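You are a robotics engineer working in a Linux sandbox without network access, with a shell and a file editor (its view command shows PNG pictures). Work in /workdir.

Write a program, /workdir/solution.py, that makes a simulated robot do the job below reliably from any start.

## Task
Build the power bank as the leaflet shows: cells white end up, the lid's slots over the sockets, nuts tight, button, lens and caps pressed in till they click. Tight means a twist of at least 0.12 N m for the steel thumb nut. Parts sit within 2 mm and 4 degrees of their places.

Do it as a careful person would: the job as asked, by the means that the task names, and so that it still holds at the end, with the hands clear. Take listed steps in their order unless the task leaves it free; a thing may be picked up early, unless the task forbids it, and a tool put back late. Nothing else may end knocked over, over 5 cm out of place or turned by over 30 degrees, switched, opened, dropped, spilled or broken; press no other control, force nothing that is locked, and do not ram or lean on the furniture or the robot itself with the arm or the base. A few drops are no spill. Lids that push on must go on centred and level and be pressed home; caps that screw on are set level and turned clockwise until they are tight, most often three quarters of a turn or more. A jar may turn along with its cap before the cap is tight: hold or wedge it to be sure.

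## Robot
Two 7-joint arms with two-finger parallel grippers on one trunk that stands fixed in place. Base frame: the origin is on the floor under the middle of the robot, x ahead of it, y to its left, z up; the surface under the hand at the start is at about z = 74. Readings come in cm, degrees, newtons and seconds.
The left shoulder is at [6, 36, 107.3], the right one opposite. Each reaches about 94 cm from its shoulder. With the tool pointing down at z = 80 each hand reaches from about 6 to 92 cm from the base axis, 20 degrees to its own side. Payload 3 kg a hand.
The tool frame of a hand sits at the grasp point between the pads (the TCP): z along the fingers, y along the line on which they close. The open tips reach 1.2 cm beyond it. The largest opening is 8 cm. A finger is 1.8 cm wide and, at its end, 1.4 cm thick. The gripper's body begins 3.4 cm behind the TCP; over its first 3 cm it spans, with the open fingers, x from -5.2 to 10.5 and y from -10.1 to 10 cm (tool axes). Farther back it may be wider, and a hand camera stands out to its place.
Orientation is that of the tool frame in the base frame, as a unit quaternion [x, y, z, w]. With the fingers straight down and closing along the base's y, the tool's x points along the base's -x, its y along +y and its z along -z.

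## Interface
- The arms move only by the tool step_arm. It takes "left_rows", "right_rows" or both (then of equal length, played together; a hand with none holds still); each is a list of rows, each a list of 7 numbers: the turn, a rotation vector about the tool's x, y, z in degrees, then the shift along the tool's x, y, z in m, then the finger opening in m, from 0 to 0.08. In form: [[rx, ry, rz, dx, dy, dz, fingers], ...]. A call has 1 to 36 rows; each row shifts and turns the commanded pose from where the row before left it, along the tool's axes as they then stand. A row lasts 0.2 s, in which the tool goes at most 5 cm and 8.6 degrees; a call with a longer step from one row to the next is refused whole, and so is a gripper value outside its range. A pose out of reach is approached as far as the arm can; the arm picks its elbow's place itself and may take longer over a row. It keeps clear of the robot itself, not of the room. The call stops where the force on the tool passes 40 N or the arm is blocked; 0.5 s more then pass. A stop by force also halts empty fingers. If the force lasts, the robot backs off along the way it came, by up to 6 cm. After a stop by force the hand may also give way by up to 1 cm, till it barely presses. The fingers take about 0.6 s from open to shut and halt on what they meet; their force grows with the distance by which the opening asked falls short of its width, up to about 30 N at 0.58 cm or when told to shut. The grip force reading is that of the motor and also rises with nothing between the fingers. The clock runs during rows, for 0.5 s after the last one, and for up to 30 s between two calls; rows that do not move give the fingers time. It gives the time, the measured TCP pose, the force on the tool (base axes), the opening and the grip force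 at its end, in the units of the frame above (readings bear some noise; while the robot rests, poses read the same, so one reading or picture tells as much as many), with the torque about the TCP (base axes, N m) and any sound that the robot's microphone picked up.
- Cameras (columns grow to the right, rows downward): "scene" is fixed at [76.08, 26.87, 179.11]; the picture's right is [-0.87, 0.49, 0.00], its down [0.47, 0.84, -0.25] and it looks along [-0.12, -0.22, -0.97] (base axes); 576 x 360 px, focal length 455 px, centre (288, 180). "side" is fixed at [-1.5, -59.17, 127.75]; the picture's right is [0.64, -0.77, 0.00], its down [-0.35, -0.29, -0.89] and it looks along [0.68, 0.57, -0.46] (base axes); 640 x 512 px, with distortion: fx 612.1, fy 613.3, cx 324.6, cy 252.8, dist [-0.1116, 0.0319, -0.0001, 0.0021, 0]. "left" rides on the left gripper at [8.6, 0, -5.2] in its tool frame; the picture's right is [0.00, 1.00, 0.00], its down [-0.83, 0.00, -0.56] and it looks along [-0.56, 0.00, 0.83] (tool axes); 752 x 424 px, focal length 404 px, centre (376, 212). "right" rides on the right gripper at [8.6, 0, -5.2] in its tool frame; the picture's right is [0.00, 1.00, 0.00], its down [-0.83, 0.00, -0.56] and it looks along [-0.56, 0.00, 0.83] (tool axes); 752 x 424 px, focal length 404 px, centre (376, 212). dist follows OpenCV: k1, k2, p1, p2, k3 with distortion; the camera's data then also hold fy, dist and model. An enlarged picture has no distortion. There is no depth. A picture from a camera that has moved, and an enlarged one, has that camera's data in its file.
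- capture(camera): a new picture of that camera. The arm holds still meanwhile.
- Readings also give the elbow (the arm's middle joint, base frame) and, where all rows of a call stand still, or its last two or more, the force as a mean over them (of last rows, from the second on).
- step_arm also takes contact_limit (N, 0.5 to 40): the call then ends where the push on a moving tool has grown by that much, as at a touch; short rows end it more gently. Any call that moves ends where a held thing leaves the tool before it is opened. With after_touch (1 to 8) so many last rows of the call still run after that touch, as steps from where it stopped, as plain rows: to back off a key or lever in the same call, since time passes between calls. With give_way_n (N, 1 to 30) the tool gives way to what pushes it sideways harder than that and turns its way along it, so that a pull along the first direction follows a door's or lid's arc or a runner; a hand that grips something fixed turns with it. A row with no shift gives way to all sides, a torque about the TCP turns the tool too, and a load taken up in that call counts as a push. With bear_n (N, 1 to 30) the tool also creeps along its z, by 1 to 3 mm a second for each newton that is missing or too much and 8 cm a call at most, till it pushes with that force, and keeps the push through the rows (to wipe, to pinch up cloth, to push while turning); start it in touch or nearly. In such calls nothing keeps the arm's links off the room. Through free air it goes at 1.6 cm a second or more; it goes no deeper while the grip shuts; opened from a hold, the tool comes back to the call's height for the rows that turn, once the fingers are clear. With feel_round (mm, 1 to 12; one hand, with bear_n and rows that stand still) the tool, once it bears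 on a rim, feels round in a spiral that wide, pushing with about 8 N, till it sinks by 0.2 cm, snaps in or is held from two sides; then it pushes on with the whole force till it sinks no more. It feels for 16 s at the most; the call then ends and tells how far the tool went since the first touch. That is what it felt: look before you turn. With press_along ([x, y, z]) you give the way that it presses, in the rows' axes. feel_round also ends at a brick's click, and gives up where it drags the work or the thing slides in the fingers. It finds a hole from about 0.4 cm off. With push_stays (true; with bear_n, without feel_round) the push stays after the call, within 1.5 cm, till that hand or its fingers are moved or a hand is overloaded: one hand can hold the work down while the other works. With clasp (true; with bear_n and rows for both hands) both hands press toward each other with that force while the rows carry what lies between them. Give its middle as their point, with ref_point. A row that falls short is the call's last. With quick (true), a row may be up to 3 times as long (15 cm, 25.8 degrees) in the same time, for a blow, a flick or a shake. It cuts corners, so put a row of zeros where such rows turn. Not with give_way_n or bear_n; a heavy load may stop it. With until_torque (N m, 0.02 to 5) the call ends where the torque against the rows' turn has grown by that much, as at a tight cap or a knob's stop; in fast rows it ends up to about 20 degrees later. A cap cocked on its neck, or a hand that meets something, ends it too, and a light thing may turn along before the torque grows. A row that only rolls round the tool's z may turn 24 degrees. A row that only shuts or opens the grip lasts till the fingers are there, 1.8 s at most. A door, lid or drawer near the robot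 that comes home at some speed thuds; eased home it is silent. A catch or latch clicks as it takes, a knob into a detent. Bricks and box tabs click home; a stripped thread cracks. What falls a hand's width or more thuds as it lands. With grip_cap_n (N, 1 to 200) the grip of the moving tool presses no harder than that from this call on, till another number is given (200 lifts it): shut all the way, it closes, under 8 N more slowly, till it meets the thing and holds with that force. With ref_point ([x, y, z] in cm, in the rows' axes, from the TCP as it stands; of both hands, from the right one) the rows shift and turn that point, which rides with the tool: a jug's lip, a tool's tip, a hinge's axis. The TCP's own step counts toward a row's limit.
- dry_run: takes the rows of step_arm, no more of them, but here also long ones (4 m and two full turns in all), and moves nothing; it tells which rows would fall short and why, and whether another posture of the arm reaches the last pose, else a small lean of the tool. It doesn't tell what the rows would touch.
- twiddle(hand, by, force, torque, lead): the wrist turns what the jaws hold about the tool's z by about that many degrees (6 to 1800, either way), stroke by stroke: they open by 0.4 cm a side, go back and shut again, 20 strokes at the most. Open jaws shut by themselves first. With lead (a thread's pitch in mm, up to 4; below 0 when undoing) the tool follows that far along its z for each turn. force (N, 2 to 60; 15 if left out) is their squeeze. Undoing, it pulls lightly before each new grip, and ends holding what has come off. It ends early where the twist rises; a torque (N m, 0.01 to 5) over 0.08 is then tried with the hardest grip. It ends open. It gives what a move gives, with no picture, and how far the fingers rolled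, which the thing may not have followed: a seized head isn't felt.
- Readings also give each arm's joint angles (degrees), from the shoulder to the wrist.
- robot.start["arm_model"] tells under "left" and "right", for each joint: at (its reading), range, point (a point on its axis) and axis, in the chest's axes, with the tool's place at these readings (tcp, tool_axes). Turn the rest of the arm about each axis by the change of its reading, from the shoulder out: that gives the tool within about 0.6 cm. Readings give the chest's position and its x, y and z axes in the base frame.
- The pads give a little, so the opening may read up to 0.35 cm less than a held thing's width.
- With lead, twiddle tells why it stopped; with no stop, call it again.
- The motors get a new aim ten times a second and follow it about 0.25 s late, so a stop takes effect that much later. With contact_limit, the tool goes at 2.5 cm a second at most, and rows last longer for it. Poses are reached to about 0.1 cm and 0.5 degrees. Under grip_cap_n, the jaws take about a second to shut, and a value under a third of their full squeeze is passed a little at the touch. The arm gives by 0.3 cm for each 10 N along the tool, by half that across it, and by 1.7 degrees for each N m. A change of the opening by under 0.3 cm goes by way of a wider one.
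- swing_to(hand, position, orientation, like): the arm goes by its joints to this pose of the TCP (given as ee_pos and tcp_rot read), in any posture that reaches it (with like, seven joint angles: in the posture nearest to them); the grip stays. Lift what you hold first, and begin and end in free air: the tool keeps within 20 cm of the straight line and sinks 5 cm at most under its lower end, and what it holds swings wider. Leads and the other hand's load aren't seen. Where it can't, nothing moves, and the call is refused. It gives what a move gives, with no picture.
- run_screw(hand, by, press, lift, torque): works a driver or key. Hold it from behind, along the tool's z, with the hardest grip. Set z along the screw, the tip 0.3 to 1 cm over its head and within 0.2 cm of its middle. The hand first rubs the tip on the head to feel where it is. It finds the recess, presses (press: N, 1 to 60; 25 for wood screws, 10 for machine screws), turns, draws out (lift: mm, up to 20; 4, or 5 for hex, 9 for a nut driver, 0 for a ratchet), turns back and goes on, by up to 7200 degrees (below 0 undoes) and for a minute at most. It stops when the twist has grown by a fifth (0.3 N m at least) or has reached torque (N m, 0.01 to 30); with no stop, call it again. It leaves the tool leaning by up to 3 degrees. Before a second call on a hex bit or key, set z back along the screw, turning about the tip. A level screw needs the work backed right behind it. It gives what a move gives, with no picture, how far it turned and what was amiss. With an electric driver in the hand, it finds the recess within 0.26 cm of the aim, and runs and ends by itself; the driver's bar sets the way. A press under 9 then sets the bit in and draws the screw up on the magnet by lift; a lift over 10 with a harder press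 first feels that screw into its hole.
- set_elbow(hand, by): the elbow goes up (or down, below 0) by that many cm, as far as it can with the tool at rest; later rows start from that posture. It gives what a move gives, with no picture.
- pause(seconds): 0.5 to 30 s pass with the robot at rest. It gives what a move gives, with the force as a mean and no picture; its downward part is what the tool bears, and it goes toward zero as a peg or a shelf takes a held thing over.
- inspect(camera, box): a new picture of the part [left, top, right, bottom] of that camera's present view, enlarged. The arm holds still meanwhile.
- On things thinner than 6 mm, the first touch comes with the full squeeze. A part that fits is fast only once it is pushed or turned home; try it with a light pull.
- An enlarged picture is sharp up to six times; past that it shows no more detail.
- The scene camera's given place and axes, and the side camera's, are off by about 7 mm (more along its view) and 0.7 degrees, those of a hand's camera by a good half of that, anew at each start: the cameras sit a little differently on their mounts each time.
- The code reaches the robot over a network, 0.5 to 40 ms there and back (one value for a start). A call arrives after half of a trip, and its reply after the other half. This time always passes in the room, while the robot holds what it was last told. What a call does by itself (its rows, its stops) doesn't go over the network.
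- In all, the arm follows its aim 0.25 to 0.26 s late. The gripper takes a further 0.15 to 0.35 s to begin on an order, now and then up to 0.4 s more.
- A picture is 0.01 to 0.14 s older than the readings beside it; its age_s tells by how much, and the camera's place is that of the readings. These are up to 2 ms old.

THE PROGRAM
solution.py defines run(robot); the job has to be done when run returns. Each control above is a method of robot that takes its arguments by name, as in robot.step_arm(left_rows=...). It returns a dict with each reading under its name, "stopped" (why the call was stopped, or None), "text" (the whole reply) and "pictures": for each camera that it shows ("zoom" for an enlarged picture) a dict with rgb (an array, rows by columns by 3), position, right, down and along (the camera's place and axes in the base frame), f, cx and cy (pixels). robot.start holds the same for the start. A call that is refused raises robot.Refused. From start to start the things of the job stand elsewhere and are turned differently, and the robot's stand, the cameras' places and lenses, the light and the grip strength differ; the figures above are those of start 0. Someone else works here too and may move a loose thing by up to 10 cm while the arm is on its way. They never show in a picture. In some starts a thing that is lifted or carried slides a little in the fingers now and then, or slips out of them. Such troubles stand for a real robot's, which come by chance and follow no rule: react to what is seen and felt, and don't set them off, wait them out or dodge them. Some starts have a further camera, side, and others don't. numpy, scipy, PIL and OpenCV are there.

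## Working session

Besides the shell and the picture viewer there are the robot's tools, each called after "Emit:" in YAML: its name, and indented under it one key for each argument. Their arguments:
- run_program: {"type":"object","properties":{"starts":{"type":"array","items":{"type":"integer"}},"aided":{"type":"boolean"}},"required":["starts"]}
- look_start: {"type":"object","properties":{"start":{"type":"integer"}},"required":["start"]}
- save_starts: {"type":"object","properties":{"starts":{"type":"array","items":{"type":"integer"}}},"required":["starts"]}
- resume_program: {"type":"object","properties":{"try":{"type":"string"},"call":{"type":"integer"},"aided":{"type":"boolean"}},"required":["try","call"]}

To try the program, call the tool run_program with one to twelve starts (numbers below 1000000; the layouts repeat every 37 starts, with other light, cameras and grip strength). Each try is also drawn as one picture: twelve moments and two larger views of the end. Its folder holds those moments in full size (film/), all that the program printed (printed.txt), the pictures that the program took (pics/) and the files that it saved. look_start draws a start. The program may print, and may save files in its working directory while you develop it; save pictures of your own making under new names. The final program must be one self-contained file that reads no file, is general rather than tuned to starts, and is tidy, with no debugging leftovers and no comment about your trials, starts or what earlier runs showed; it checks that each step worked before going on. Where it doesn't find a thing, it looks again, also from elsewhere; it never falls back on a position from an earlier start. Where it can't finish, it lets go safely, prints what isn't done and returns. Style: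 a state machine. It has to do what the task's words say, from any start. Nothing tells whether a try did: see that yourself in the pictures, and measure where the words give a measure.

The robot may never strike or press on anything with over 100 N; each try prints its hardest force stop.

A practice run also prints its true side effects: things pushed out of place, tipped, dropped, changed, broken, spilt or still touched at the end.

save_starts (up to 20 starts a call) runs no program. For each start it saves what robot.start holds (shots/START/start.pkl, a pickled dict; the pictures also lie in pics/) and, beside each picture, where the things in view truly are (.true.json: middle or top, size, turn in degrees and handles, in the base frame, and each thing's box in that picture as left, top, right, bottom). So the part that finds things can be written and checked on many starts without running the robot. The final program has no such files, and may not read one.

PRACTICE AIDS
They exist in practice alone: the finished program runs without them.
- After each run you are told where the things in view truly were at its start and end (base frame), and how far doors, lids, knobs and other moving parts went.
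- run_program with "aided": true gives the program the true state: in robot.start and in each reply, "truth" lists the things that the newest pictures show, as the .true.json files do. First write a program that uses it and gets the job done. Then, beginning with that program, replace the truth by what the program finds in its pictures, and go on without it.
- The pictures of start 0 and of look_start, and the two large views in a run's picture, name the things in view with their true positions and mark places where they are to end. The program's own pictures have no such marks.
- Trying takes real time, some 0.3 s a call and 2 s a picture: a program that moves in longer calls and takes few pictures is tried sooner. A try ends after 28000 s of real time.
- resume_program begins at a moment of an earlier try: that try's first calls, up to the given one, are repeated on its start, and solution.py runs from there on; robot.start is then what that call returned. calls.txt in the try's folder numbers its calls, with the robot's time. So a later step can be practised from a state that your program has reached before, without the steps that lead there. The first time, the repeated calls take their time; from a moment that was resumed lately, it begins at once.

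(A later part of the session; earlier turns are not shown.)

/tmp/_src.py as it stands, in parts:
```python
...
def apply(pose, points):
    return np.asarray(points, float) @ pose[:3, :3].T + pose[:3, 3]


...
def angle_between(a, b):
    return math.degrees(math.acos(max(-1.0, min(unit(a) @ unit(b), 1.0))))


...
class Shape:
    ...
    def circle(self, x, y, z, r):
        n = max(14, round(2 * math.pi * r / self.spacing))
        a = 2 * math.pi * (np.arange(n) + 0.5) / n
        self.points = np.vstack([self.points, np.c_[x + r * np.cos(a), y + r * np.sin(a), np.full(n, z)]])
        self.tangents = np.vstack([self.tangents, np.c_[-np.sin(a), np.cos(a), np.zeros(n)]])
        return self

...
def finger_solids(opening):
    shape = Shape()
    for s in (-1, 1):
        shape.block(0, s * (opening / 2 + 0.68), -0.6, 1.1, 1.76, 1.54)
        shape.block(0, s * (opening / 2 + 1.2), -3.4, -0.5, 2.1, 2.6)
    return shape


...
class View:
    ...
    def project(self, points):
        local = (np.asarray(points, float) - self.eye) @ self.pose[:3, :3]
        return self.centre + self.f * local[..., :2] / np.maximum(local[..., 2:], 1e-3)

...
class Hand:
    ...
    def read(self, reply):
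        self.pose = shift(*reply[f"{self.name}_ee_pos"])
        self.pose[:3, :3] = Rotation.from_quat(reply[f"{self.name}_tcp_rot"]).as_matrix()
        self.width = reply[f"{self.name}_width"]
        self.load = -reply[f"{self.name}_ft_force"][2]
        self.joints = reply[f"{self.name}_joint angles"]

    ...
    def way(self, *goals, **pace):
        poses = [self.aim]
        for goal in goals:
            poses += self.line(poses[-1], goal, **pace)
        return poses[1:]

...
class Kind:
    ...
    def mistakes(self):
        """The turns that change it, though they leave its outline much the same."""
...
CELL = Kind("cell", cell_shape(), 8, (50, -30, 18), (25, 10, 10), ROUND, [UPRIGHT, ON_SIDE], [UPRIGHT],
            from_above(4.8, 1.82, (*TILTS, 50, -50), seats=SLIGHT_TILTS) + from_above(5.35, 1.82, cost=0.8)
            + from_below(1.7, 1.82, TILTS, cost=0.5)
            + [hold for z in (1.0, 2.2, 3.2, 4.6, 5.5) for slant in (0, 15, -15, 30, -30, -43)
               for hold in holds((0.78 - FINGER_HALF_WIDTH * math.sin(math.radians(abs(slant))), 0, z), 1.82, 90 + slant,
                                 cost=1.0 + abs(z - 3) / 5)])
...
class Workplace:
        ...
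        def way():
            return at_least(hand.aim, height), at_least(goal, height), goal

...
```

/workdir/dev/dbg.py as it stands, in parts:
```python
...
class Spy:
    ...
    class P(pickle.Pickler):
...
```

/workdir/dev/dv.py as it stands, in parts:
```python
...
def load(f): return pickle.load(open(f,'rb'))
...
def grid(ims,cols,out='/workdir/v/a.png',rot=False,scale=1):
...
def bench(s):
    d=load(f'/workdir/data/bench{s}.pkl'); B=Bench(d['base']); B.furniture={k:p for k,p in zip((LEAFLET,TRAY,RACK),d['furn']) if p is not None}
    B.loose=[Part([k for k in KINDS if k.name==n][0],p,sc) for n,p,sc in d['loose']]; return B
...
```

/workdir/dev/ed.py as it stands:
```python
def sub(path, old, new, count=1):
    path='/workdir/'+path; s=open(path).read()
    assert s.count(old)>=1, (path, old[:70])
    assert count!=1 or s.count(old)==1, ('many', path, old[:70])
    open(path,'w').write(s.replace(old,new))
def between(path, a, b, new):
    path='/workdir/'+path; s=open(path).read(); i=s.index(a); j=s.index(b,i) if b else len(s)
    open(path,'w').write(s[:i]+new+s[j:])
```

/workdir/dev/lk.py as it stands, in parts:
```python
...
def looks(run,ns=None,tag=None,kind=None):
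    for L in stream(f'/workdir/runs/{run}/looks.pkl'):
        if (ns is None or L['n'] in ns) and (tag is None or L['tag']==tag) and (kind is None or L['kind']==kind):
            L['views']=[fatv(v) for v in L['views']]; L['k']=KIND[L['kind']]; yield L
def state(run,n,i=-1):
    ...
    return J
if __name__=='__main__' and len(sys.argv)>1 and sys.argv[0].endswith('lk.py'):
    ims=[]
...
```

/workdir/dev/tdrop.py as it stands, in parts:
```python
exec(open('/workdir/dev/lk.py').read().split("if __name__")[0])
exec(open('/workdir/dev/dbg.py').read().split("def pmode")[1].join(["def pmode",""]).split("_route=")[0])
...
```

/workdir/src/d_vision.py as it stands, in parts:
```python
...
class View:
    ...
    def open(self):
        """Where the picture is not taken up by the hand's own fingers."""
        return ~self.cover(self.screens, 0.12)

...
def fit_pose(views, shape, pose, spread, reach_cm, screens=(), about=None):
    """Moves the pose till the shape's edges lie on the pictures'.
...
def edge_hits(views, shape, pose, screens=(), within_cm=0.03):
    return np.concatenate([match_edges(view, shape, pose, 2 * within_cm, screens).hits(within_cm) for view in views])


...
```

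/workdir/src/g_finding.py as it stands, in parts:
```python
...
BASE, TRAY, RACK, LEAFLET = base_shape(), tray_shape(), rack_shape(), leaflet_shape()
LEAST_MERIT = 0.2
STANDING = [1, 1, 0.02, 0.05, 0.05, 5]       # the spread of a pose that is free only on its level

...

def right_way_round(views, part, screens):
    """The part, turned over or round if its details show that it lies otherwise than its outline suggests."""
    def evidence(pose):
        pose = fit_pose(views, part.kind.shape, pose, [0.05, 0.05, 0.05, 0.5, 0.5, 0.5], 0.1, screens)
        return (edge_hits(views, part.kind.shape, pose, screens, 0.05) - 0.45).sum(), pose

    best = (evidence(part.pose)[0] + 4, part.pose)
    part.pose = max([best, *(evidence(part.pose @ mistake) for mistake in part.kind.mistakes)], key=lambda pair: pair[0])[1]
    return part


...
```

View /workdir/v/a.png

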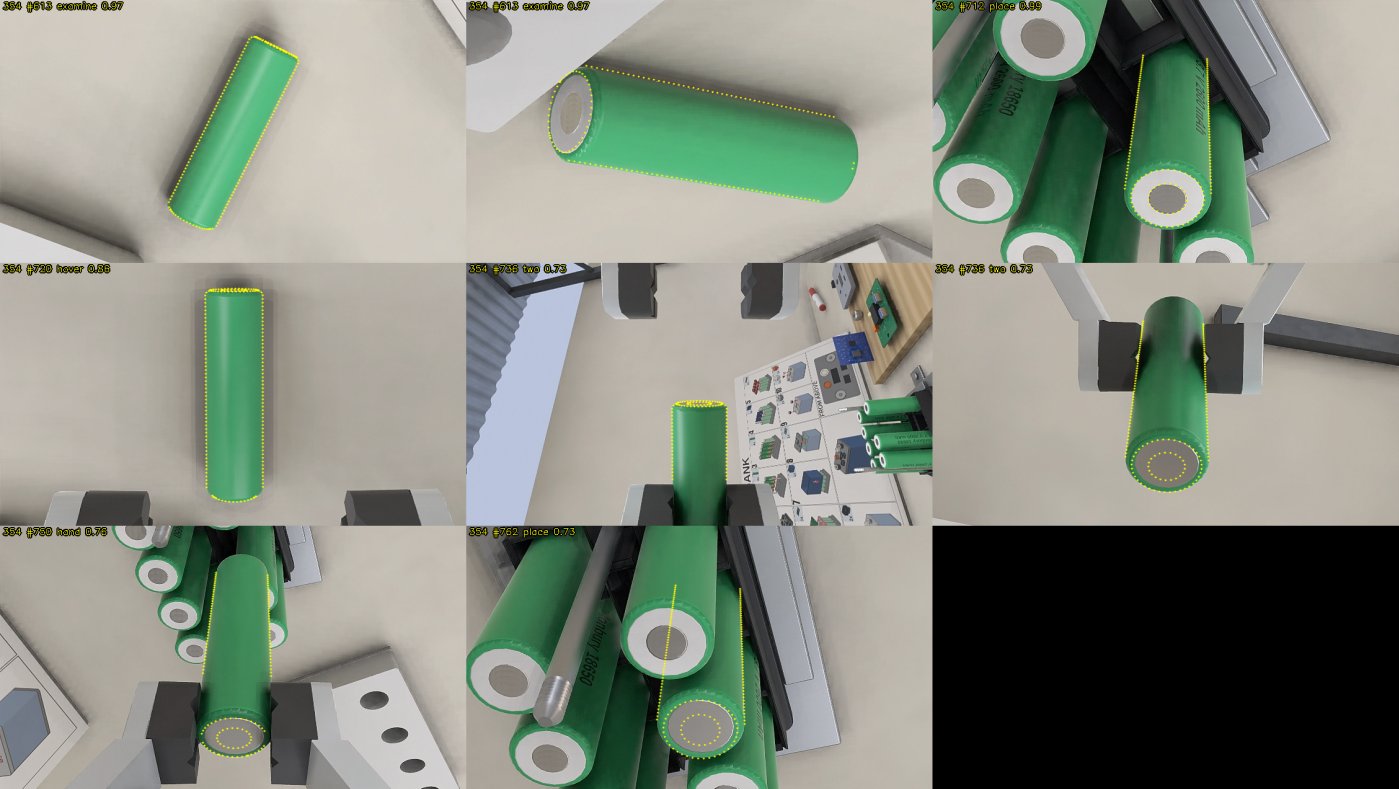

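```bash
cd /workdir; cat > /tmp/t11.py <<'E'
exec(open('/workdir/dev/lk.py').read().split("if __name__")[0])
L=list(looks('055_start354',[613]))[0]; V=L['views']; P=L['after']
ims=[v.rgb[:,:,::-1].copy() for v in V]; grid(ims,2,scale=.9)
for Q in (P,P@CELL.mistakes[0]):
    Q=fit_pose(V,CELL.shape,Q,[.05,.05,.05,.5,.5,.5],.1); h=edge_hits(V,CELL.shape,Q,(),.05); print(len(h),h.mean(),(h-.45).sum())
print(len(CELL.mistakes))
E
python3 /tmp/t11.py; sed -n '/^class View/,/^def match_edges/p' src/d_vision.py; sed -n '/^def match_edges/,/^def /p' src/d_vision.py; grep -n "class Match" -A18 src/d_vision.py
```

```text
344 0.997093 188.20001
349 0.982808 185.95001
1
class View:
    """A picture of a hand's camera. `mount` is the camera's pose in the tool's frame."""

    def __init__(self, picture, tool, mount, screens=()):
        self.rgb = np.ascontiguousarray(picture["rgb"])
        self.f = float(picture["f"])
        self.centre = np.array([picture["cx"], picture["cy"]], float) - 0.5
        self.size = np.array(self.rgb.shape[1::-1])
        self.tool = tool
        self.screens = list(screens)    # (shape, pose) of what stands in the way, such as the fingers
        self.gain = np.ones(3, np.float32)
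        self.set_mount(mount)

    def set_mount(self, mount):
        self.pose = self.tool @ mount
        self.eye = self.pose[:3, 3]

    @property
    @lru_cache(8)
    def lab(self):
        return cv2.cvtColor(cv2.GaussianBlur(self.rgb.astype(np.float32) / 255, (0, 0), 0.7), cv2.COLOR_RGB2Lab)

    def balance(self, furniture):
        """Takes the colour cast out of `colours`, by the bare table."""
        bare = self.open & ~self.cover(furniture, 0.5)
        if bare.mean() > 0.03:
            self.gain = np.float32(TABLE_COLOUR / np.maximum(np.median(self.rgb[bare], axis=0), 20))

    def colours(self, pixels=None):
        """The Lab colours at these pixels, or of the whole picture at half its size."""
        small = cv2.pyrDown(self.rgb)
        rgb = small if pixels is None else self.sample(pixels[None] / 2, small)
        return cv2.cvtColor(np.minimum(rgb * self.gain / 255, 1), cv2.COLOR_RGB2Lab)

    def project(self, points):
        local = (np.asarray(points, float) - self.eye) @ self.pose[:3, :3]
        return self.centre + self.f * local[..., :2] / np.maximum(local[..., 2:], 1e-3)

    def rays(self, pixels):
        xy = (np.asarray(pixels, float) - self.centre) / self.f
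        return np.concatenate([xy, np.ones(xy.shape[:-1] + (1,))], -1) @ self.pose[:3, :3].T

    def on_level(self, pixels, z):
        rays = self.rays(pixels)
        return self.eye + rays * (z - self.eye[2]) / np.minimum(rays[..., 2:], -1e-3)

    def scale(self, point):
        """Pixels to the cm at that point."""
        return self.f / max((point - self.eye) @ self.pose[:3, 2], 1.0)

    def shows(self, points, margin=3, screens=()):
        points = np.atleast_2d(points)
        pixels = self.project(points)
        shown = ((pixels > margin) & (pixels < self.size - 1 - margin)).all(1)
        shown[shown] = in_sight(points[shown], self.eye, [*self.screens, *screens])
        return shown

    def cover(self, things, margin_cm=0.0):
        """The mask of the pixels that these (shape, pose) pairs take up."""
        mask = np.zeros(self.rgb.shape[:2], np.uint8)
        for shape, pose in things:
            width = 1 + 2 * round(margin_cm * self.scale(pose[:3, 3]))
            for corners in shape.corners:
                pixels = np.clip(self.project(apply(pose, corners)), -3e4, 3e4)
                hull = cv2.convexHull(np.round(pixels).astype(np.int32))
                cv2.polylines(cv2.fillConvexPoly(mask, hull, 1), [hull], True, 1, min(width, 200))
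        return mask > 0

    @cached_property
    def open(self):
        """Where the picture is not taken up by the hand's own fingers."""
        return ~self.cover(self.screens, 0.12)

    @lru_cache(12)
    def edge_field(self, blur):
        """For each pixel: how clearly an edge runs there, as a vector at twice its normal's angle, and if it shows."""
        sharp = max(0.6, blur / 3)
        lab = cv2.GaussianBlur(self.lab, (0, 0), sharp)
        across, down = (cv2.Sobel(lab, -1, k, 1 - k, scale=(0.6 + sharp) / 4) for k in (1, 0))
        xx, yy, xy = (cv2.transform(a * b, EDGE_WEIGHTS[None] ** 2) for a, b in ((across, across), (down, down), (across, down)))
        weight = self.open / (xx + yy + (5 * FAINT_EDGE) ** 2)
        layers = cv2.merge([(xx - yy) * weight, 2 * xy * weight, np.float32(self.open)])
        return cv2.GaussianBlur(layers, (0, 0), 0.7 * blur)

    def visible_edges(self, shape, pose, screens=(), framed=True):
        """The shape's edge points that this view should show, and the edges' normals in the picture."""
        eye = apply(inverse(pose), self.eye)
        points, tangents = shape.edges(eye)
        keep = shape.visible(points, tangents, eye)
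        if framed:
            keep[keep] = self.shows(apply(pose, points[keep]), screens=screens)
        points, tangents = points[keep], tangents[keep]
        along = self.project(apply(pose, points + 0.01 * tangents)) - self.project(apply(pose, points))
        along /= np.maximum(np.linalg.norm(along, axis=1, keepdims=True), 1e-9)
        return points, np.c_[along[:, 1], -along[:, 0]]

    def sample(self, pixels, image=None):
        pixels = np.ascontiguousarray(pixels, np.float32)
        return cv2.remap(self.lab if image is None else image, pixels, None, cv2.INTER_LINEAR,
                         borderMode=cv2.BORDER_REPLICATE)

    def edge_strength(self, pixels, normals, reach):
        """The change of colour across each edge point, at every whole offset up to reach."""
        offsets = np.arange(-reach - 1, reach + 2)
        grid = pixels[:, None] + offsets[None, :, None] * normals[:, None]
        along = np.c_[-normals[:, 1], normals[:, 0]][:, None]
        profile = sum(self.sample(grid + k * along) for k in (-1.5, 0, 1.5)) / 3
        change = (profile[:, 2:] - profile[:, :-2]) * EDGE_WEIGHTS
        return np.linalg.norm(change, axis=2)

    def find_edges(self, pixels, normals, reach):
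        """For each edge point: the offset of the nearest good edge along its normal, and its strength."""
        strength = self.edge_strength(pixels, normals, reach + 1)
        middle = strength[:, 1:-1]
        peaks = (middle >= strength[:, :-2]) & (middle >= strength[:, 2:])
        offsets = np.arange(-reach, reach + 1)
        worth = np.sqrt(middle) * peaks * np.exp(-0.5 * (offsets / (0.8 * reach)) ** 2)
        best, rows = worth.argmax(1), np.arange(len(pixels))
        before, top, after = (strength[rows, best + k] for k in range(3))
        fraction = 0.5 * (before - after) / np.minimum(before - 2 * top + after, -1e-6)
        return offsets[best] + np.clip(fraction, -0.5, 0.5), top * peaks[rows, best]


@dataclass
class Matches:
    """Edge points of a shape paired with the edges of one picture, in linear form."""
    misses: np.ndarray          # pixels from each picture edge to the shape's edge
    weights: np.ndarray
    by_thing: np.ndarray        # how the misses change with a twist of the shape's pose
    by_camera: np.ndarray       # and with a twist of the camera's
    scale: float

    def hits(self, within_cm):
        """For each edge point, how well the picture bears it out, from 0 to 1."""
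        return self.weights * (np.abs(self.misses) < max(1.2, within_cm * self.scale))


def match_edges(view, shape, pose, reach_cm, screens=()):
def match_edges(view, shape, pose, reach_cm, screens=()):
    points, normals = view.visible_edges(shape, pose, screens)
    scale = view.scale(pose[:3, 3])
    if not len(points):
        return Matches(np.zeros(0), np.zeros(0), np.zeros((0, 6)), np.zeros((0, 6)), scale)
    offsets, strength = view.find_edges(view.project(apply(pose, points)), normals,
                                        int(np.clip(reach_cm * scale, 2, 60)))
    to_camera = inverse(view.pose) @ pose
    seen = apply(to_camera, points)
    slope = view.f / seen[:, 2:] * np.c_[normals, -(normals * seen[:, :2]).sum(1) / seen[:, 2]]
    own = slope @ to_camera[:3, :3]
    return Matches(-offsets, np.clip((strength - FAINT_EDGE) / (2 * FAINT_EDGE), 0, 1),
                   np.c_[own, np.radians(np.cross(points, own))],
                   -np.c_[slope, np.radians(np.cross(seen, slope))], scale)


def robust_step(matches, columns, prior_offset, prior_spread, reach_cm):
135:class Matches:
136-    """Edge points of a shape paired with the edges of one picture, in linear form."""
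137-    misses: np.ndarray          # pixels from each picture edge to the shape's edge
138-    weights: np.ndarray
139-    by_thing: np.ndarray        # how the misses change with a twist of the shape's pose
140-    by_camera: np.ndarray       # and with a twist of the camera's
141-    scale: float
142-
143-    def hits(self, within_cm):
144-        """For each edge point, how well the picture bears it out, from 0 to 1."""
145-        return self.weights * (np.abs(self.misses) < max(1.2, within_cm * self.scale))
146-
147-
148-def match_edges(view, shape, pose, reach_cm, screens=()):
149-    points, normals = view.visible_edges(shape, pose, screens)
150-    scale = view.scale(pose[:3, 3])
151-    if not len(points):
152-        return Matches(np.zeros(0), np.zeros(0), np.zeros((0, 6)), np.zeros((0, 6)), scale)
153-    offsets, strength = view.find_edges(view.project(apply(pose, points)), normals,
```

View /workdir/v/a.png

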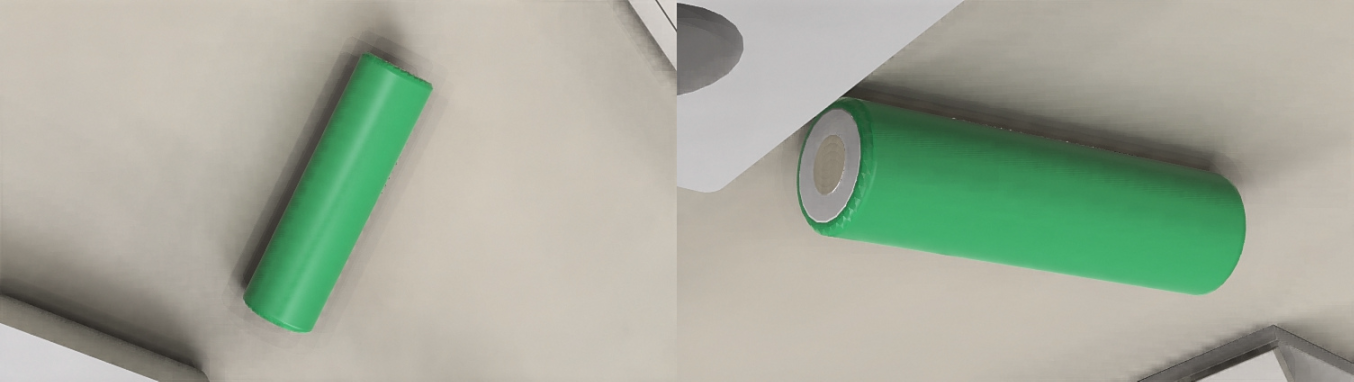

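```bash
cd /workdir; cat > /tmp/t12.py <<'E'
exec(open('/workdir/dev/lk.py').read().split("if __name__")[0])
for L in looks('055_start354',[613,720,736]):
    for nm in('before','after'):
        P=L[nm]; print(L['n'],nm,'top',apply(P,(0,0,6.5)).round(1),'bottom',P[:3,3].round(1),[v.project(apply(P,(0,0,6.5))).round() for v in L['views']])
for n in (613,640,685,690,712):
    J=state('055_start354',n); print(n,[(apply(p.pose,(0,0,6.5)).round(1),p.sure,round(p.score,2)) for p in J.bench.loose if p.kind is CELL])
E
python3 /tmp/t12.py; grep -n "take_stock cell(6)" -A1 runs/055_start354/log.txt | tail -1 | cut -c1-700
```

```text
613 before top [88.8  7.5 74.9] bottom [82.6  5.4 74.9] [array([444.,  75.]), array([587., 257.])]
613 after top [88.8  7.5 74.9] bottom [82.6  5.4 74.9] [array([445.,  75.]), array([587., 257.])]
720 before top [88.8  7.5 74.9] bottom [82.6  5.4 74.9] [array([377.,  44.])]
720 after top [88.8  7.5 74.9] bottom [82.7  5.4 74.9] [array([377.,  44.])]
736 before top [50.5 -4.7 96. ] bottom [53.5  0.9 96.8] [array([376., 228.]), array([376., 327.])]
736 after top [50.4 -4.8 96. ] bottom [53.5  0.9 96.8] [array([375., 226.]), array([377., 328.])]
613 [(array([88.8,  7.5, 74.9]), np.True_, np.float32(0.97)), (array([ 90.7, -11.9,  80.5]), np.True_, np.float32(0.92))]
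640 [(array([88.8,  7.5, 74.9]), np.True_, np.float32(0.97)), (array([ 47. , -22. ,  80.5]), True, 1.0)]
685 [(array([88.8,  7.5, 74.9]), np.True_, np.float32(0.69)), (array([ 47.1, -22. ,  80.5]), np.True_, np.float32(0.88))]
690 [(array([88.8,  7.5, 74.9]), np.True_, np.float32(0.69)), (array([ 47.1, -22. ,  80.5]), np.True_, np.float32(0.88))]
712 [(array([88.8,  7.5, 74.9]), np.True_, np.float32(0.69))]
595-  stock cap+z@93.2,-48.4:0.97 lid+z@84.5,-41.0:0.92 cont+z@57.4,-31.0:0.91 cap+z@65.0,-11.7:0.89 cont+z@53.2,-13.9:0.88 butt-z@61.7,-43.2:0.74 nut+z@81.3,-53.7:0.72 nut+z@84.5,-32.4:0.71 slee+z@49.1,-3.0:0.71 cell+y@85.7,6.4:0.69 char+z@86.2,-27.0:0.63 lens+z@69.0,-37.5:0.57 sock+z@77.5,-27.0:0.56 cell+z@47.1,-22.0:0.88 missing []
```

```bash
cd /workdir; python3 - <<'E'
import sys; sys.path.insert(0,'/workdir/dev')
from ed import *
sub('src/g_finding.py','''def right_way_round(views, part, screens):
    """The part, turned over or round if its details show that it lies otherwise than its outline suggests."""
''','''def white_end_evidence(views, pose, screens):
    """How clearly the views show a cell's white ring at its top, or none at its bottom. Below 0 if it is the other way."""
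    ends = [(1, pose), (-1, pose @ CELL.end_for_end)]
    return sum(sign * (edge_hits([view], WHITE_RING, end, screens, 0.07) - 0.45).sum() for view in views for sign, end in ends
               if angle_between(view.eye - apply(end, 2 * CELL.middle), end[:3, 2]) < 70)


def right_way_round(views, part, screens):
    """The part, turned over or round if its details show that it lies otherwise than its outline suggests."""
''')
sub('src/g_finding.py','''LEAST_MERIT = 0.2
''','''WHITE_RING = Shape(0.08).circle(0, 0, 6.5, 0.397)       # its inner edge, in a cell's frame
LEAST_MERIT = 0.2
''')
E
cat > /tmp/t13.py <<'E'
exec(open('/workdir/dev/lk.py').read().split("if __name__")[0])
import collections
R=collections.defaultdict(list)
runs=[r for r in sorted(os.listdir('runs')) if r>='049' and os.path.exists(f'runs/{r}/looks.pkl')]
for run in runs[int(sys.argv[1])::2]:
    try:
      for L in looks(run,kind='cell'):
        if L['after'] is None or not L['views'] or L['score']<.42: continue
        V=L['views']; scr=[(finger_solids(V[0].width),V[0].tool)] if L['tag'] in('hand','two') else []
        R[L['tag']].append((round(float(white_end_evidence(V,L['after'],scr)),1),round(float(L['score']),2),run[:3]+run[-4:],L['n']))
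    except Exception as e: print(run,repr(e)[:80])
pickle.dump(dict(R),open(f'/tmp/w{sys.argv[1]}.pkl','wb'))
E
export OMP_NUM_THREADS=1; (python3 /tmp/t13.py 0 & python3 /tmp/t13.py 1; wait); python3 - <<'E'
import pickle,numpy as np
A,B=(pickle.load(open(f'/tmp/w{i}.pkl','rb')) for i in(0,1))
for k in A:
    v=sorted(A[k]+B.get(k,[])); e=np.array([x[0] for x in v]); print(k,len(v),'zero',(e==0).sum(),'pct',np.percentile(e[e>0],[0,2,10,50]).round(1),[x for x in v if x[0]<0][:14])
E
python3 -c "
exec(open('/workdir/dev/dv.py').read()); print(CELL.middle)"
```

```text
hover 542 zero 13 pct [ 9.8 15.4 17.  17.1] []
hand 555 zero 107 pct [ 1.5  2.7  4.4 12.3] [(-13.9, 0.76, '055t354', 750), (-5.3, 0.79, '049t308', 287), (-0.3, 0.9, '051t320', 214)]
place 494 zero 0 pct [ 2.1  7.3 12.1 17.1] [(-13.8, 0.73, '055t354', 762)]
examine 18 zero 2 pct [12.3 12.6 13.5 17.1] [(-17.1, 0.97, '055t354', 613)]
two 37 zero 0 pct [12.6 13.2 13.9 26.6] [(-13.9, 0.73, '055t354', 736)]
[0.   0.   3.25]
```

```bash
cd /workdir && ls && wc -c src/*.py && diff -rq src backup/c0315; grep -n "right_way_round\|white_end_evidence\|WHITE_RING" src/*.py
```

```text
__pycache__
backup
data
dev
pics
runs
shots
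solution.py
src
start0
v
  2564 src/a_geometry.py
  8020 src/b_shapes.py
  5892 src/c_models.py
 17811 src/d_vision.py
 10906 src/e_robot.py
 12225 src/f_kinds.py
 17900 src/g_finding.py
  5192 src/h_room.py
 23617 src/i_plan.py
 11017 src/j_looking.py
 24412 src/k_job.py
139556 total
Files src/g_finding.py and backup/c0315/g_finding.py differ
src/g_finding.py:6:WHITE_RING = Shape(0.08).circle(0, 0, 6.5, 0.397)       # its inner edge, in a cell's frame
src/g_finding.py:70:def white_end_evidence(views, pose, screens):
src/g_finding.py:73:    return sum(sign * (edge_hits([view], WHITE_RING, end, screens, 0.07) - 0.45).sum() for view in views for sign, end in ends
src/g_finding.py:77:def right_way_round(views, part, screens):
src/g_finding.py:304:        return right_way_round(views, best, screens)
src/k_job.py:137:            seen = right_way_round(views, seen, screens)
src/k_job.py:349:        return right_way_round(views, seen, screens) if kind in (BAR, SOCKET_BOARD, LID) else seen
```

```bash
cd /workdir && cat src/g_finding.py
```

```text
# ----------------------------------------------------------------------------------------------
# Finding things in pictures
# ----------------------------------------------------------------------------------------------

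BASE, TRAY, RACK, LEAFLET = base_shape(), tray_shape(), rack_shape(), leaflet_shape()
WHITE_RING = Shape(0.08).circle(0, 0, 6.5, 0.397)       # its inner edge, in a cell's frame
LEAST_MERIT = 0.2
STANDING = [1, 1, 0.02, 0.05, 0.05, 5]       # the spread of a pose that is free only on its level


def showing(views, shape, pose, screens=(), most=6):
    """The views that show most of a shape."""
    points = apply(pose, shape.points[::3])
    shares = [view.shows(points, screens=screens).mean() for view in views]
    return [views[k] for k in np.argsort(shares)[::-1][:most] if shares[k] > max(0.05, 0.3 * max(shares))]


def find_furniture(wide_views, views, shape, yaws, screens=(), last_seen=None):
    """The pose of a large thing that stands on the table, or None."""
    def fitted(guess):
        near = showing(views, shape, guess)
        pose = fit_pose(near, shape, guess, STANDING, 0.6, screens) if near else guess
        return (support(near, shape, pose, screens, 0.1) if near else 0.0), pose

    found = [(0.35, None)] + ([] if last_seen is None else [fitted(last_seen)])
    if found[-1][0] < 0.55:
        found += map(fitted, sweep(wide_views, shape, [flat(68, -5, TABLE, yaw) for yaw in yaws], (35, 52), 0.5, 5))
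    return max(found, key=lambda pair: pair[0])[1]


def top_of(things, points):
    """The height of the highest of the things over each point, or the table's."""
    tops = np.full(len(points), TABLE)
    for shape, pose in things:
        for normals, offsets in shape.solids:
            normals = normals @ pose[:3, :3].T
            room = offsets + normals @ pose[:3, 3] - points[:, :2] @ normals[:, :2].T
            heights = room / np.where(np.abs(normals[:, 2]) < 1e-6, 1e-6, normals[:, 2])
            up = normals[:, 2] > -1e-6
            top = heights[:, up].min(1)
            tops = np.where(top >= heights[:, ~up].max(1), np.maximum(tops, top), tops)
    return tops


def colour_match(views, part, screens=()):
    """How far the pictures have the part's colour at its place, and not all round it."""
    kind, points = part.kind, part.skin[::1 + len(part.kind.shape.skin) // 150]
    inside, around = [np.zeros(1)], [np.zeros(1)]
    for view in views:
        if (shown := view.shows(points, screens=screens)).any():
            middle, pixels = view.project(part.middle), view.project(points)
            inside.append(kind.likeness(view.colours(middle + 0.8 * (pixels[shown] - middle))[0]))
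            rim = cv2.convexHull(np.float32(pixels))[:, 0] - middle
            rim *= 1 + 0.7 * view.scale(part.middle) / np.linalg.norm(rim, axis=1, keepdims=True)
            around.append(kind.likeness(view.colours(middle + rim)[0]))
    spill = np.concatenate(around).mean() * (kind.likeness(TABLE_LAB) < 0.1)
    inside = np.sort(np.concatenate(inside))
    return max(float(inside[len(inside) // 2:].mean() - 1.5 * spill), 0.0)


def fit_part(views, kind, guess, reach_cm, screens, lean=0.0):
    """Fits a part that is free on its level, and may lean by about so many degrees."""
    pose = fit_pose(views, kind.shape, guess, [0.5, 0.5, 0.02 + 0.04 * lean, 0.1 + lean, 0.1 + lean, 10], reach_cm,
                    screens, about=shift(*apply(guess, kind.middle)))
    hits = edge_hits(views, kind.shape, pose, screens, 0.04)
    unscreened = sum(len(view.visible_edges(kind.shape, pose)[0]) for view in views)
    return Part(kind, pose, hits.sum() / max(len(hits), 0.65 * unscreened, 20), float((hits - 0.45).sum()))


def white_end_evidence(views, pose, screens):
    """How clearly the views show a cell's white ring at its top, or none at its bottom. Below 0 if it is the other way."""
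    ends = [(1, pose), (-1, pose @ CELL.end_for_end)]
    return sum(sign * (edge_hits([view], WHITE_RING, end, screens, 0.07) - 0.45).sum() for view in views for sign, end in ends
               if angle_between(view.eye - apply(end, 2 * CELL.middle), end[:3, 2]) < 70)


def right_way_round(views, part, screens):
    """The part, turned over or round if its details show that it lies otherwise than its outline suggests."""
    def evidence(pose):
        pose = fit_pose(views, part.kind.shape, pose, [0.05, 0.05, 0.05, 0.5, 0.5, 0.5], 0.1, screens)
        return (edge_hits(views, part.kind.shape, pose, screens, 0.05) - 0.45).sum(), pose

    best = (evidence(part.pose)[0] + 4, part.pose)
    part.pose = max([best, *(evidence(part.pose @ mistake) for mistake in part.kind.mistakes)], key=lambda pair: pair[0])[1]
    return part


def fit_resting(views, kind, point, radius, levels, screens, step, lean=0):
    """The way in which a part of this kind rests on one of the levels near a point, as far as the views bear it out."""
    turn_step = float(np.clip(math.degrees(4 * step / kind.size), 7.5, 20))
    guesses = (sweep(views, kind.shape, [kind.resting(rest, *point[:2], level, yaw) for level in levels
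                                         for yaw in kind.yaws(rest, turn_step)], radius, step, 2) for rest in kind.rests)
    return max((fit_part(views, kind, guess, (1.3 + 0.15 * lean) * step, screens, lean) for guess in itertools.chain(*guesses)),
               key=lambda part: part.evidence)


def fit_anyhow(views, kind, point, radius, screens):
    """The same for a part that may be at any height and turned any way."""
    step, centre = 0.11 if kind.small else 0.27, shift(*kind.middle)
    paints = [cv2.morphologyEx(np.float32(kind.likeness(view.colours())), cv2.MORPH_CLOSE,
                               np.ones((1 + 2 * round(step * view.scale(point)),) * 2)) for view in views]
    poses = [shift(*point) @ attitude @ inverse(centre) for attitude in kind.attitudes]
    jolts = [centre @ twist(sign * six) @ inverse(centre) for six in np.diag([1.5 * step] * 3 + [14] * 3) for sign in (1, -1)]
    best, guesses = Part(kind, poses[0], evidence=-math.inf), rummage(views, paints, kind.shape, poses, radius, step, 20)
    for _ in range(5):
        fit = max((fit_part(views, kind, guess, 1.5 * step, screens, 10) for guess in guesses), key=lambda part: part.evidence)
        if fit.evidence < best.evidence + 2:
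            break
        best, guesses = fit, [fit.pose @ change for change in kind.mistakes + jolts]
    return best


def strange_edges(view, things):
    """How clearly each pixel has an edge that is none of these things'."""
    edges = cv2.magnitude(*cv2.split(view.edge_field(1))[:2])
    covers = [thing for thing in things if thing[0] is LID.shape]
    for shape, pose in things:
        points = apply(pose, shape.edges(apply(inverse(pose), view.eye))[0])
        points = points[view.shows(points + 0.8 * EZ, -9, covers)]
        for pixel in np.round(view.project(points)).astype(int).tolist():
            cv2.circle(edges, pixel, round(max(0.62 * shape.spacing, 0.15) * view.scale(pose[:3, 3])), 0, -1)
    return edges


def seeds(view, taken, kind, ground, relief):
    """Points where a picture has something unexplained of this kind's colour, as (worth, point)."""
    scale = view.f / (view.eye[2] - TABLE)
    likeness = kind.likeness(view.colours()) * ~taken[::2, ::2]
    if kind.small:
        likeness = likeness * cv2.GaussianBlur(cv2.pyrDown(strange_edges(view, ground) * ~taken), (0, 0), 0.12 * scale)
    likeness = cv2.GaussianBlur(np.float32(likeness), (0, 0), min(0.3 * kind.size, 0.6) * scale / 2)
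    rows, columns = np.nonzero((likeness == cv2.dilate(likeness, np.ones((7, 7)))) & (likeness > 0.02))
    for pixel, worth in zip(2.0 * np.c_[columns, rows], likeness[rows, columns]):
        ray = view.on_level(pixel, TABLE + kind.middle[2] + np.arange(-0.01, 10, 0.1)[:, None])
        point = ray[relief.intrusion(ray[:, None], 0) + kind.middle[2] > 0][-1]
        if within_reach(point):
            yield worth, point


def within_reach(point):
    return math.hypot(point[0] - 6, abs(point[1]) - 36) < 92 and abs(point[1]) < 68 and point[0] > 34


def crowded(part, others, margin):
    """Whether a part's middle lies in one of the others, or within the margin of it."""
    return any(other.kind.shape.holds_any(apply(inverse(other.pose), part.middle[None]), margin) for other in others)


def lookalikes(kind):
    return (NUT, LENS) if kind in (NUT, LENS) else (kind,)


class Bench:
    """What stands and lies on the table."""

    def __init__(self, base):
        self.base = base
        self.furniture = {}         # the pose of each large thing's shape
        self.built = []
        self.loose = []
        self.doubtful = []          # likenesses of parts that were passed over for better ones
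        self.strangers = []         # what the hands have met since the last survey, as (shape, pose)

    def ground(self):
        """What parts may lie on."""
        return [(shape, pose) for shape, pose in self.furniture.items() if shape is not LEAFLET]

    def fixed(self):
        return [(BASE, self.base), *self.furniture.items(), *(part.body for part in self.built)]

    def things(self, but=None):
        return self.fixed() + self.strangers + [part.body for part in self.loose if part is not but]

    def missing(self, kind):
        return kind.count - sum(part.kind is kind for part in self.built + self.loose)

    def in_doubt(self, kind):
        return kind.count - sum(part.kind is kind for part in self.built + self.loose if part.sure or part in self.built)

    def levels(self, foot, radius):
        """The heights of what a part with its foot near this point is likeliest to lie on."""
        around = foot + radius * np.array([[0, 0, 0], *(turn(EZ, angle)[:3, 0] for angle in range(0, 360, 30))])
        tops = np.unique(top_of([thing for thing in self.fixed() if thing[0] is not LEAFLET], around).round(2))
        return sorted(tops, key=lambda top: abs(top - foot[2]))[:2]

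    def sunk(self, part):
        """Whether a part would reach into the table or the fixture."""
        low = part.skin[part.skin[:, 2] < TABLE + 1]
        return part.foot[2] < TABLE - 0.2 or BASE.holds_any(apply(inverse(self.base), low), -0.2)

    def homes(self):
        """The places that tray and rack hold ready, as (kind, pose)."""
        tray, rack = self.furniture.get(TRAY), self.furniture.get(RACK)
        homes = [] if rack is None else [(CELL, rack @ shift(x, y, 0.4)) for x, y in RACK_HOLES]
        if tray is not None:
            homes += [(CHARGER, tray @ shift(-7.5, 8.5, 0.4) @ turn(EX, lean)) for lean in (-3.3, 3.3)]
            homes += [(SOCKET_BOARD, tray @ shift(-7.5, 0, 2.16)), (LID, tray @ shift(6.5, 7, 2.16))]
        return homes

    def plug_homes(self):
        """The same for the plugs, which are too small to be told from their holes in a survey."""
        tray = self.furniture.get(TRAY)
        return [] if tray is None else [(kind, tray @ shift(x, -8.5, 0.79)) for kind, x in zip([*PLUGS, CAP], TRAY_HOLES)]

    def adopt(self, candidates):
        """Takes the best candidates that are still wanted and not in the place of another thing."""
        for part in sorted(candidates, key=lambda part: (not part.sure, -part.score)):
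            if part.score <= LEAST_MERIT or part.middle[2] < top_of(self.ground(), part.middle[None])[0] or crowded(part, self.built, 0):
                continue
            if self.missing(part.kind) > 0 and not crowded(part, self.loose, 0 if part.sure else 0.5):
                part.sure |= part.kind in (CELL, SLEEVE) and part.pose[2, 2] > 0.995 and part.score > 0.45
                self.loose.append(part)
            else:
                part.sure = False
                self.doubtful.append(part)

    def suspect(self):
        """The thing to have a close look at next, if there is one."""
        known, unsure = ([part for part in self.loose if part.sure == sure] for sure in (True, False))
        spare = [part for part in self.doubtful if any(map(self.missing, lookalikes(part.kind))) and not crowded(part, known, 0.5)]
        return max(unsure or spare, key=lambda part: part.score, default=None)

    def replace(self, suspect, part):
        """Takes note of what a close look has shown in a suspect's place: a part, or None."""
        def others(parts):
            return [other for other in parts if other.kind not in lookalikes(suspect.kind)
                    or distance(other.middle, suspect.middle) > 0.8]

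        parts, self.loose, self.doubtful = others(self.loose), [], others(self.doubtful)
        self.adopt(parts + ([part] if part else []))
        self.doubtful = [other for other in self.doubtful if other is not part]

    def rated(self, views, part):
        part.score *= math.sqrt(colour_match(views, part, self.things()))
        return part

    def confirmed(self, views, part):
        """The part as these views show it near the pose it is thought to have."""
        near = showing(views, part.kind.shape, part.pose, self.fixed(), 4)
        if not near:
            return Part(part.kind, part.pose)
        seen = fit_part(near, part.kind, part.pose, 0.25, self.fixed())
        seen = seen if part.kind is CHARGER else self.rated(near, seen)
        if part.sure and distance(seen.middle, part.middle) < 0.15:
            seen.pose, seen.sure = part.pose, True
        seen.sure |= part.kind in (SOCKET_BOARD, LID) and seen.score > 0.45
        return seen

    def take_stock(self, wide_views, views, likely=()):
        """Finds all that is on the table in the pictures of a survey. Some parts may be given as likely."""
        furniture, known = self.furniture, [part for part in self.loose if part.sure]
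        self.furniture, self.loose, self.doubtful, self.strangers = {}, [], [], []
        for shape, yaws in ((LEAFLET, np.arange(-125, -54, 2.5)), (TRAY, np.arange(-135, -44, 2.5)),
                            (RACK, np.arange(-180, 0, 6))):
            if (pose := find_furniture(wide_views, views, shape, yaws, self.fixed(), furniture.get(shape))) is not None:
                self.furniture[shape] = pose
        for view in wide_views + views:
            view.balance(self.fixed())
        for expected in (likely, known, [Part(kind, pose) for kind, pose in self.homes()]):
            seen = [self.confirmed(views, part) for part in expected if self.missing(part.kind)]
            self.adopt(part for part in seen if part.score > 1.75 * LEAST_MERIT)
        self.doubtful += [replace(part, sure=False) for part in known] + [Part(*home, 0.25) for home in self.plug_homes()]
        for group in ([SLEEVE, SOCKET_BOARD, CHARGER, LID], [CELL, BAR], [NUT, BUTTON, LENS, CAP]):
            self.adopt(self.candidates(views, wide_views if SLEEVE in group else views, list(filter(self.in_doubt, group))))

    def candidates(self, views, seed_views, kinds):
        """Fits parts of these kinds wherever the seed views have their colour. The best spots also count as doubtful."""
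        ground = [thing for thing in self.fixed() if thing[0] is not LEAFLET]
        relief, peaks = table_relief(ground), {kind: [] for kind in kinds}
        others = [thing for thing in self.fixed() if thing[0] is LEAFLET]
        others += [part.body for part in self.loose + [part for part in self.built if part.kind.small]]
        for view in seed_views if kinds else []:
            taken, lid = view.cover(others, 0.15) | ~view.open, view.cover(part.body for part in self.built if part.kind is LID)
            for kind in kinds:
                alike = [part.body for part in self.built if kind.likeness(np.float32(part.kind.colour)) > 0.05]
                confusing = view.cover(alike + [(BASE, self.base)] * (kind is CAP), 0.15) & ~lid
                peaks[kind] += seeds(view, taken | confusing, kind, ground, relief)
        for kind in kinds:
            tried, radius = [], 0.45 * kind.size + 0.2
            for worth, point in sorted(peaks[kind], key=lambda peak: -peak[0]):
                if len(tried) < self.in_doubt(kind) + 5 + 5 * kind.small and all(distance(point[:2], other) > min(0.6 * kind.size, 3) for other in tried):
                    tried.append(point[:2])
                    foot = point - kind.middle[2] * EZ
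                    upright, levels = kind.resting(UPRIGHT, *foot), self.levels(foot, radius)
                    self.doubtful += [Part(kind, upright, 0.1 * worth, leeway=0.5 + 0.15 * kind.size)] * (len(tried) <= 3)
                    if near := showing(views, kind.shape, upright, self.fixed(), 4):
                        yield self.rated(near, fit_resting(near, kind, point, radius, levels, self.things(),
                                                           0.1 if kind.small else 0.25, 4 * (len(levels) > 1 and kind is BAR)))

    def identify(self, views, suspect):
        """The part that close views show best in about a suspect's place."""
        def best_of(parts):
            return max((Part(part.kind, part.pose) if self.sunk(part) else part for part in parts), key=lambda part: part.score)

        size, screens, kinds = suspect.kind.size, self.things(but=suspect), lookalikes(suspect.kind)
        levels = self.levels(suspect.foot, 0.45 * size + 0.2)
        best = best_of(fit_resting(views, kind, suspect.middle, 0.7 + 0.1 * size + suspect.leeway, levels, screens,
                                   0.05 if kind.small else 0.15) for kind in kinds)
        for fits in ([lambda: fit_part(views, suspect.kind, suspect.pose, 0.25, screens, 6)],
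                     [partial(fit_anyhow, views, kind, suspect.middle, 1.9 + 0.15 * size, screens) for kind in kinds]):
            if best.score < 0.85:
                askew = best_of(fit() for fit in fits)
                best = askew if askew.evidence >= best.evidence and askew.score > best.score + 0.08 else best
        return right_way_round(views, best, screens)
```

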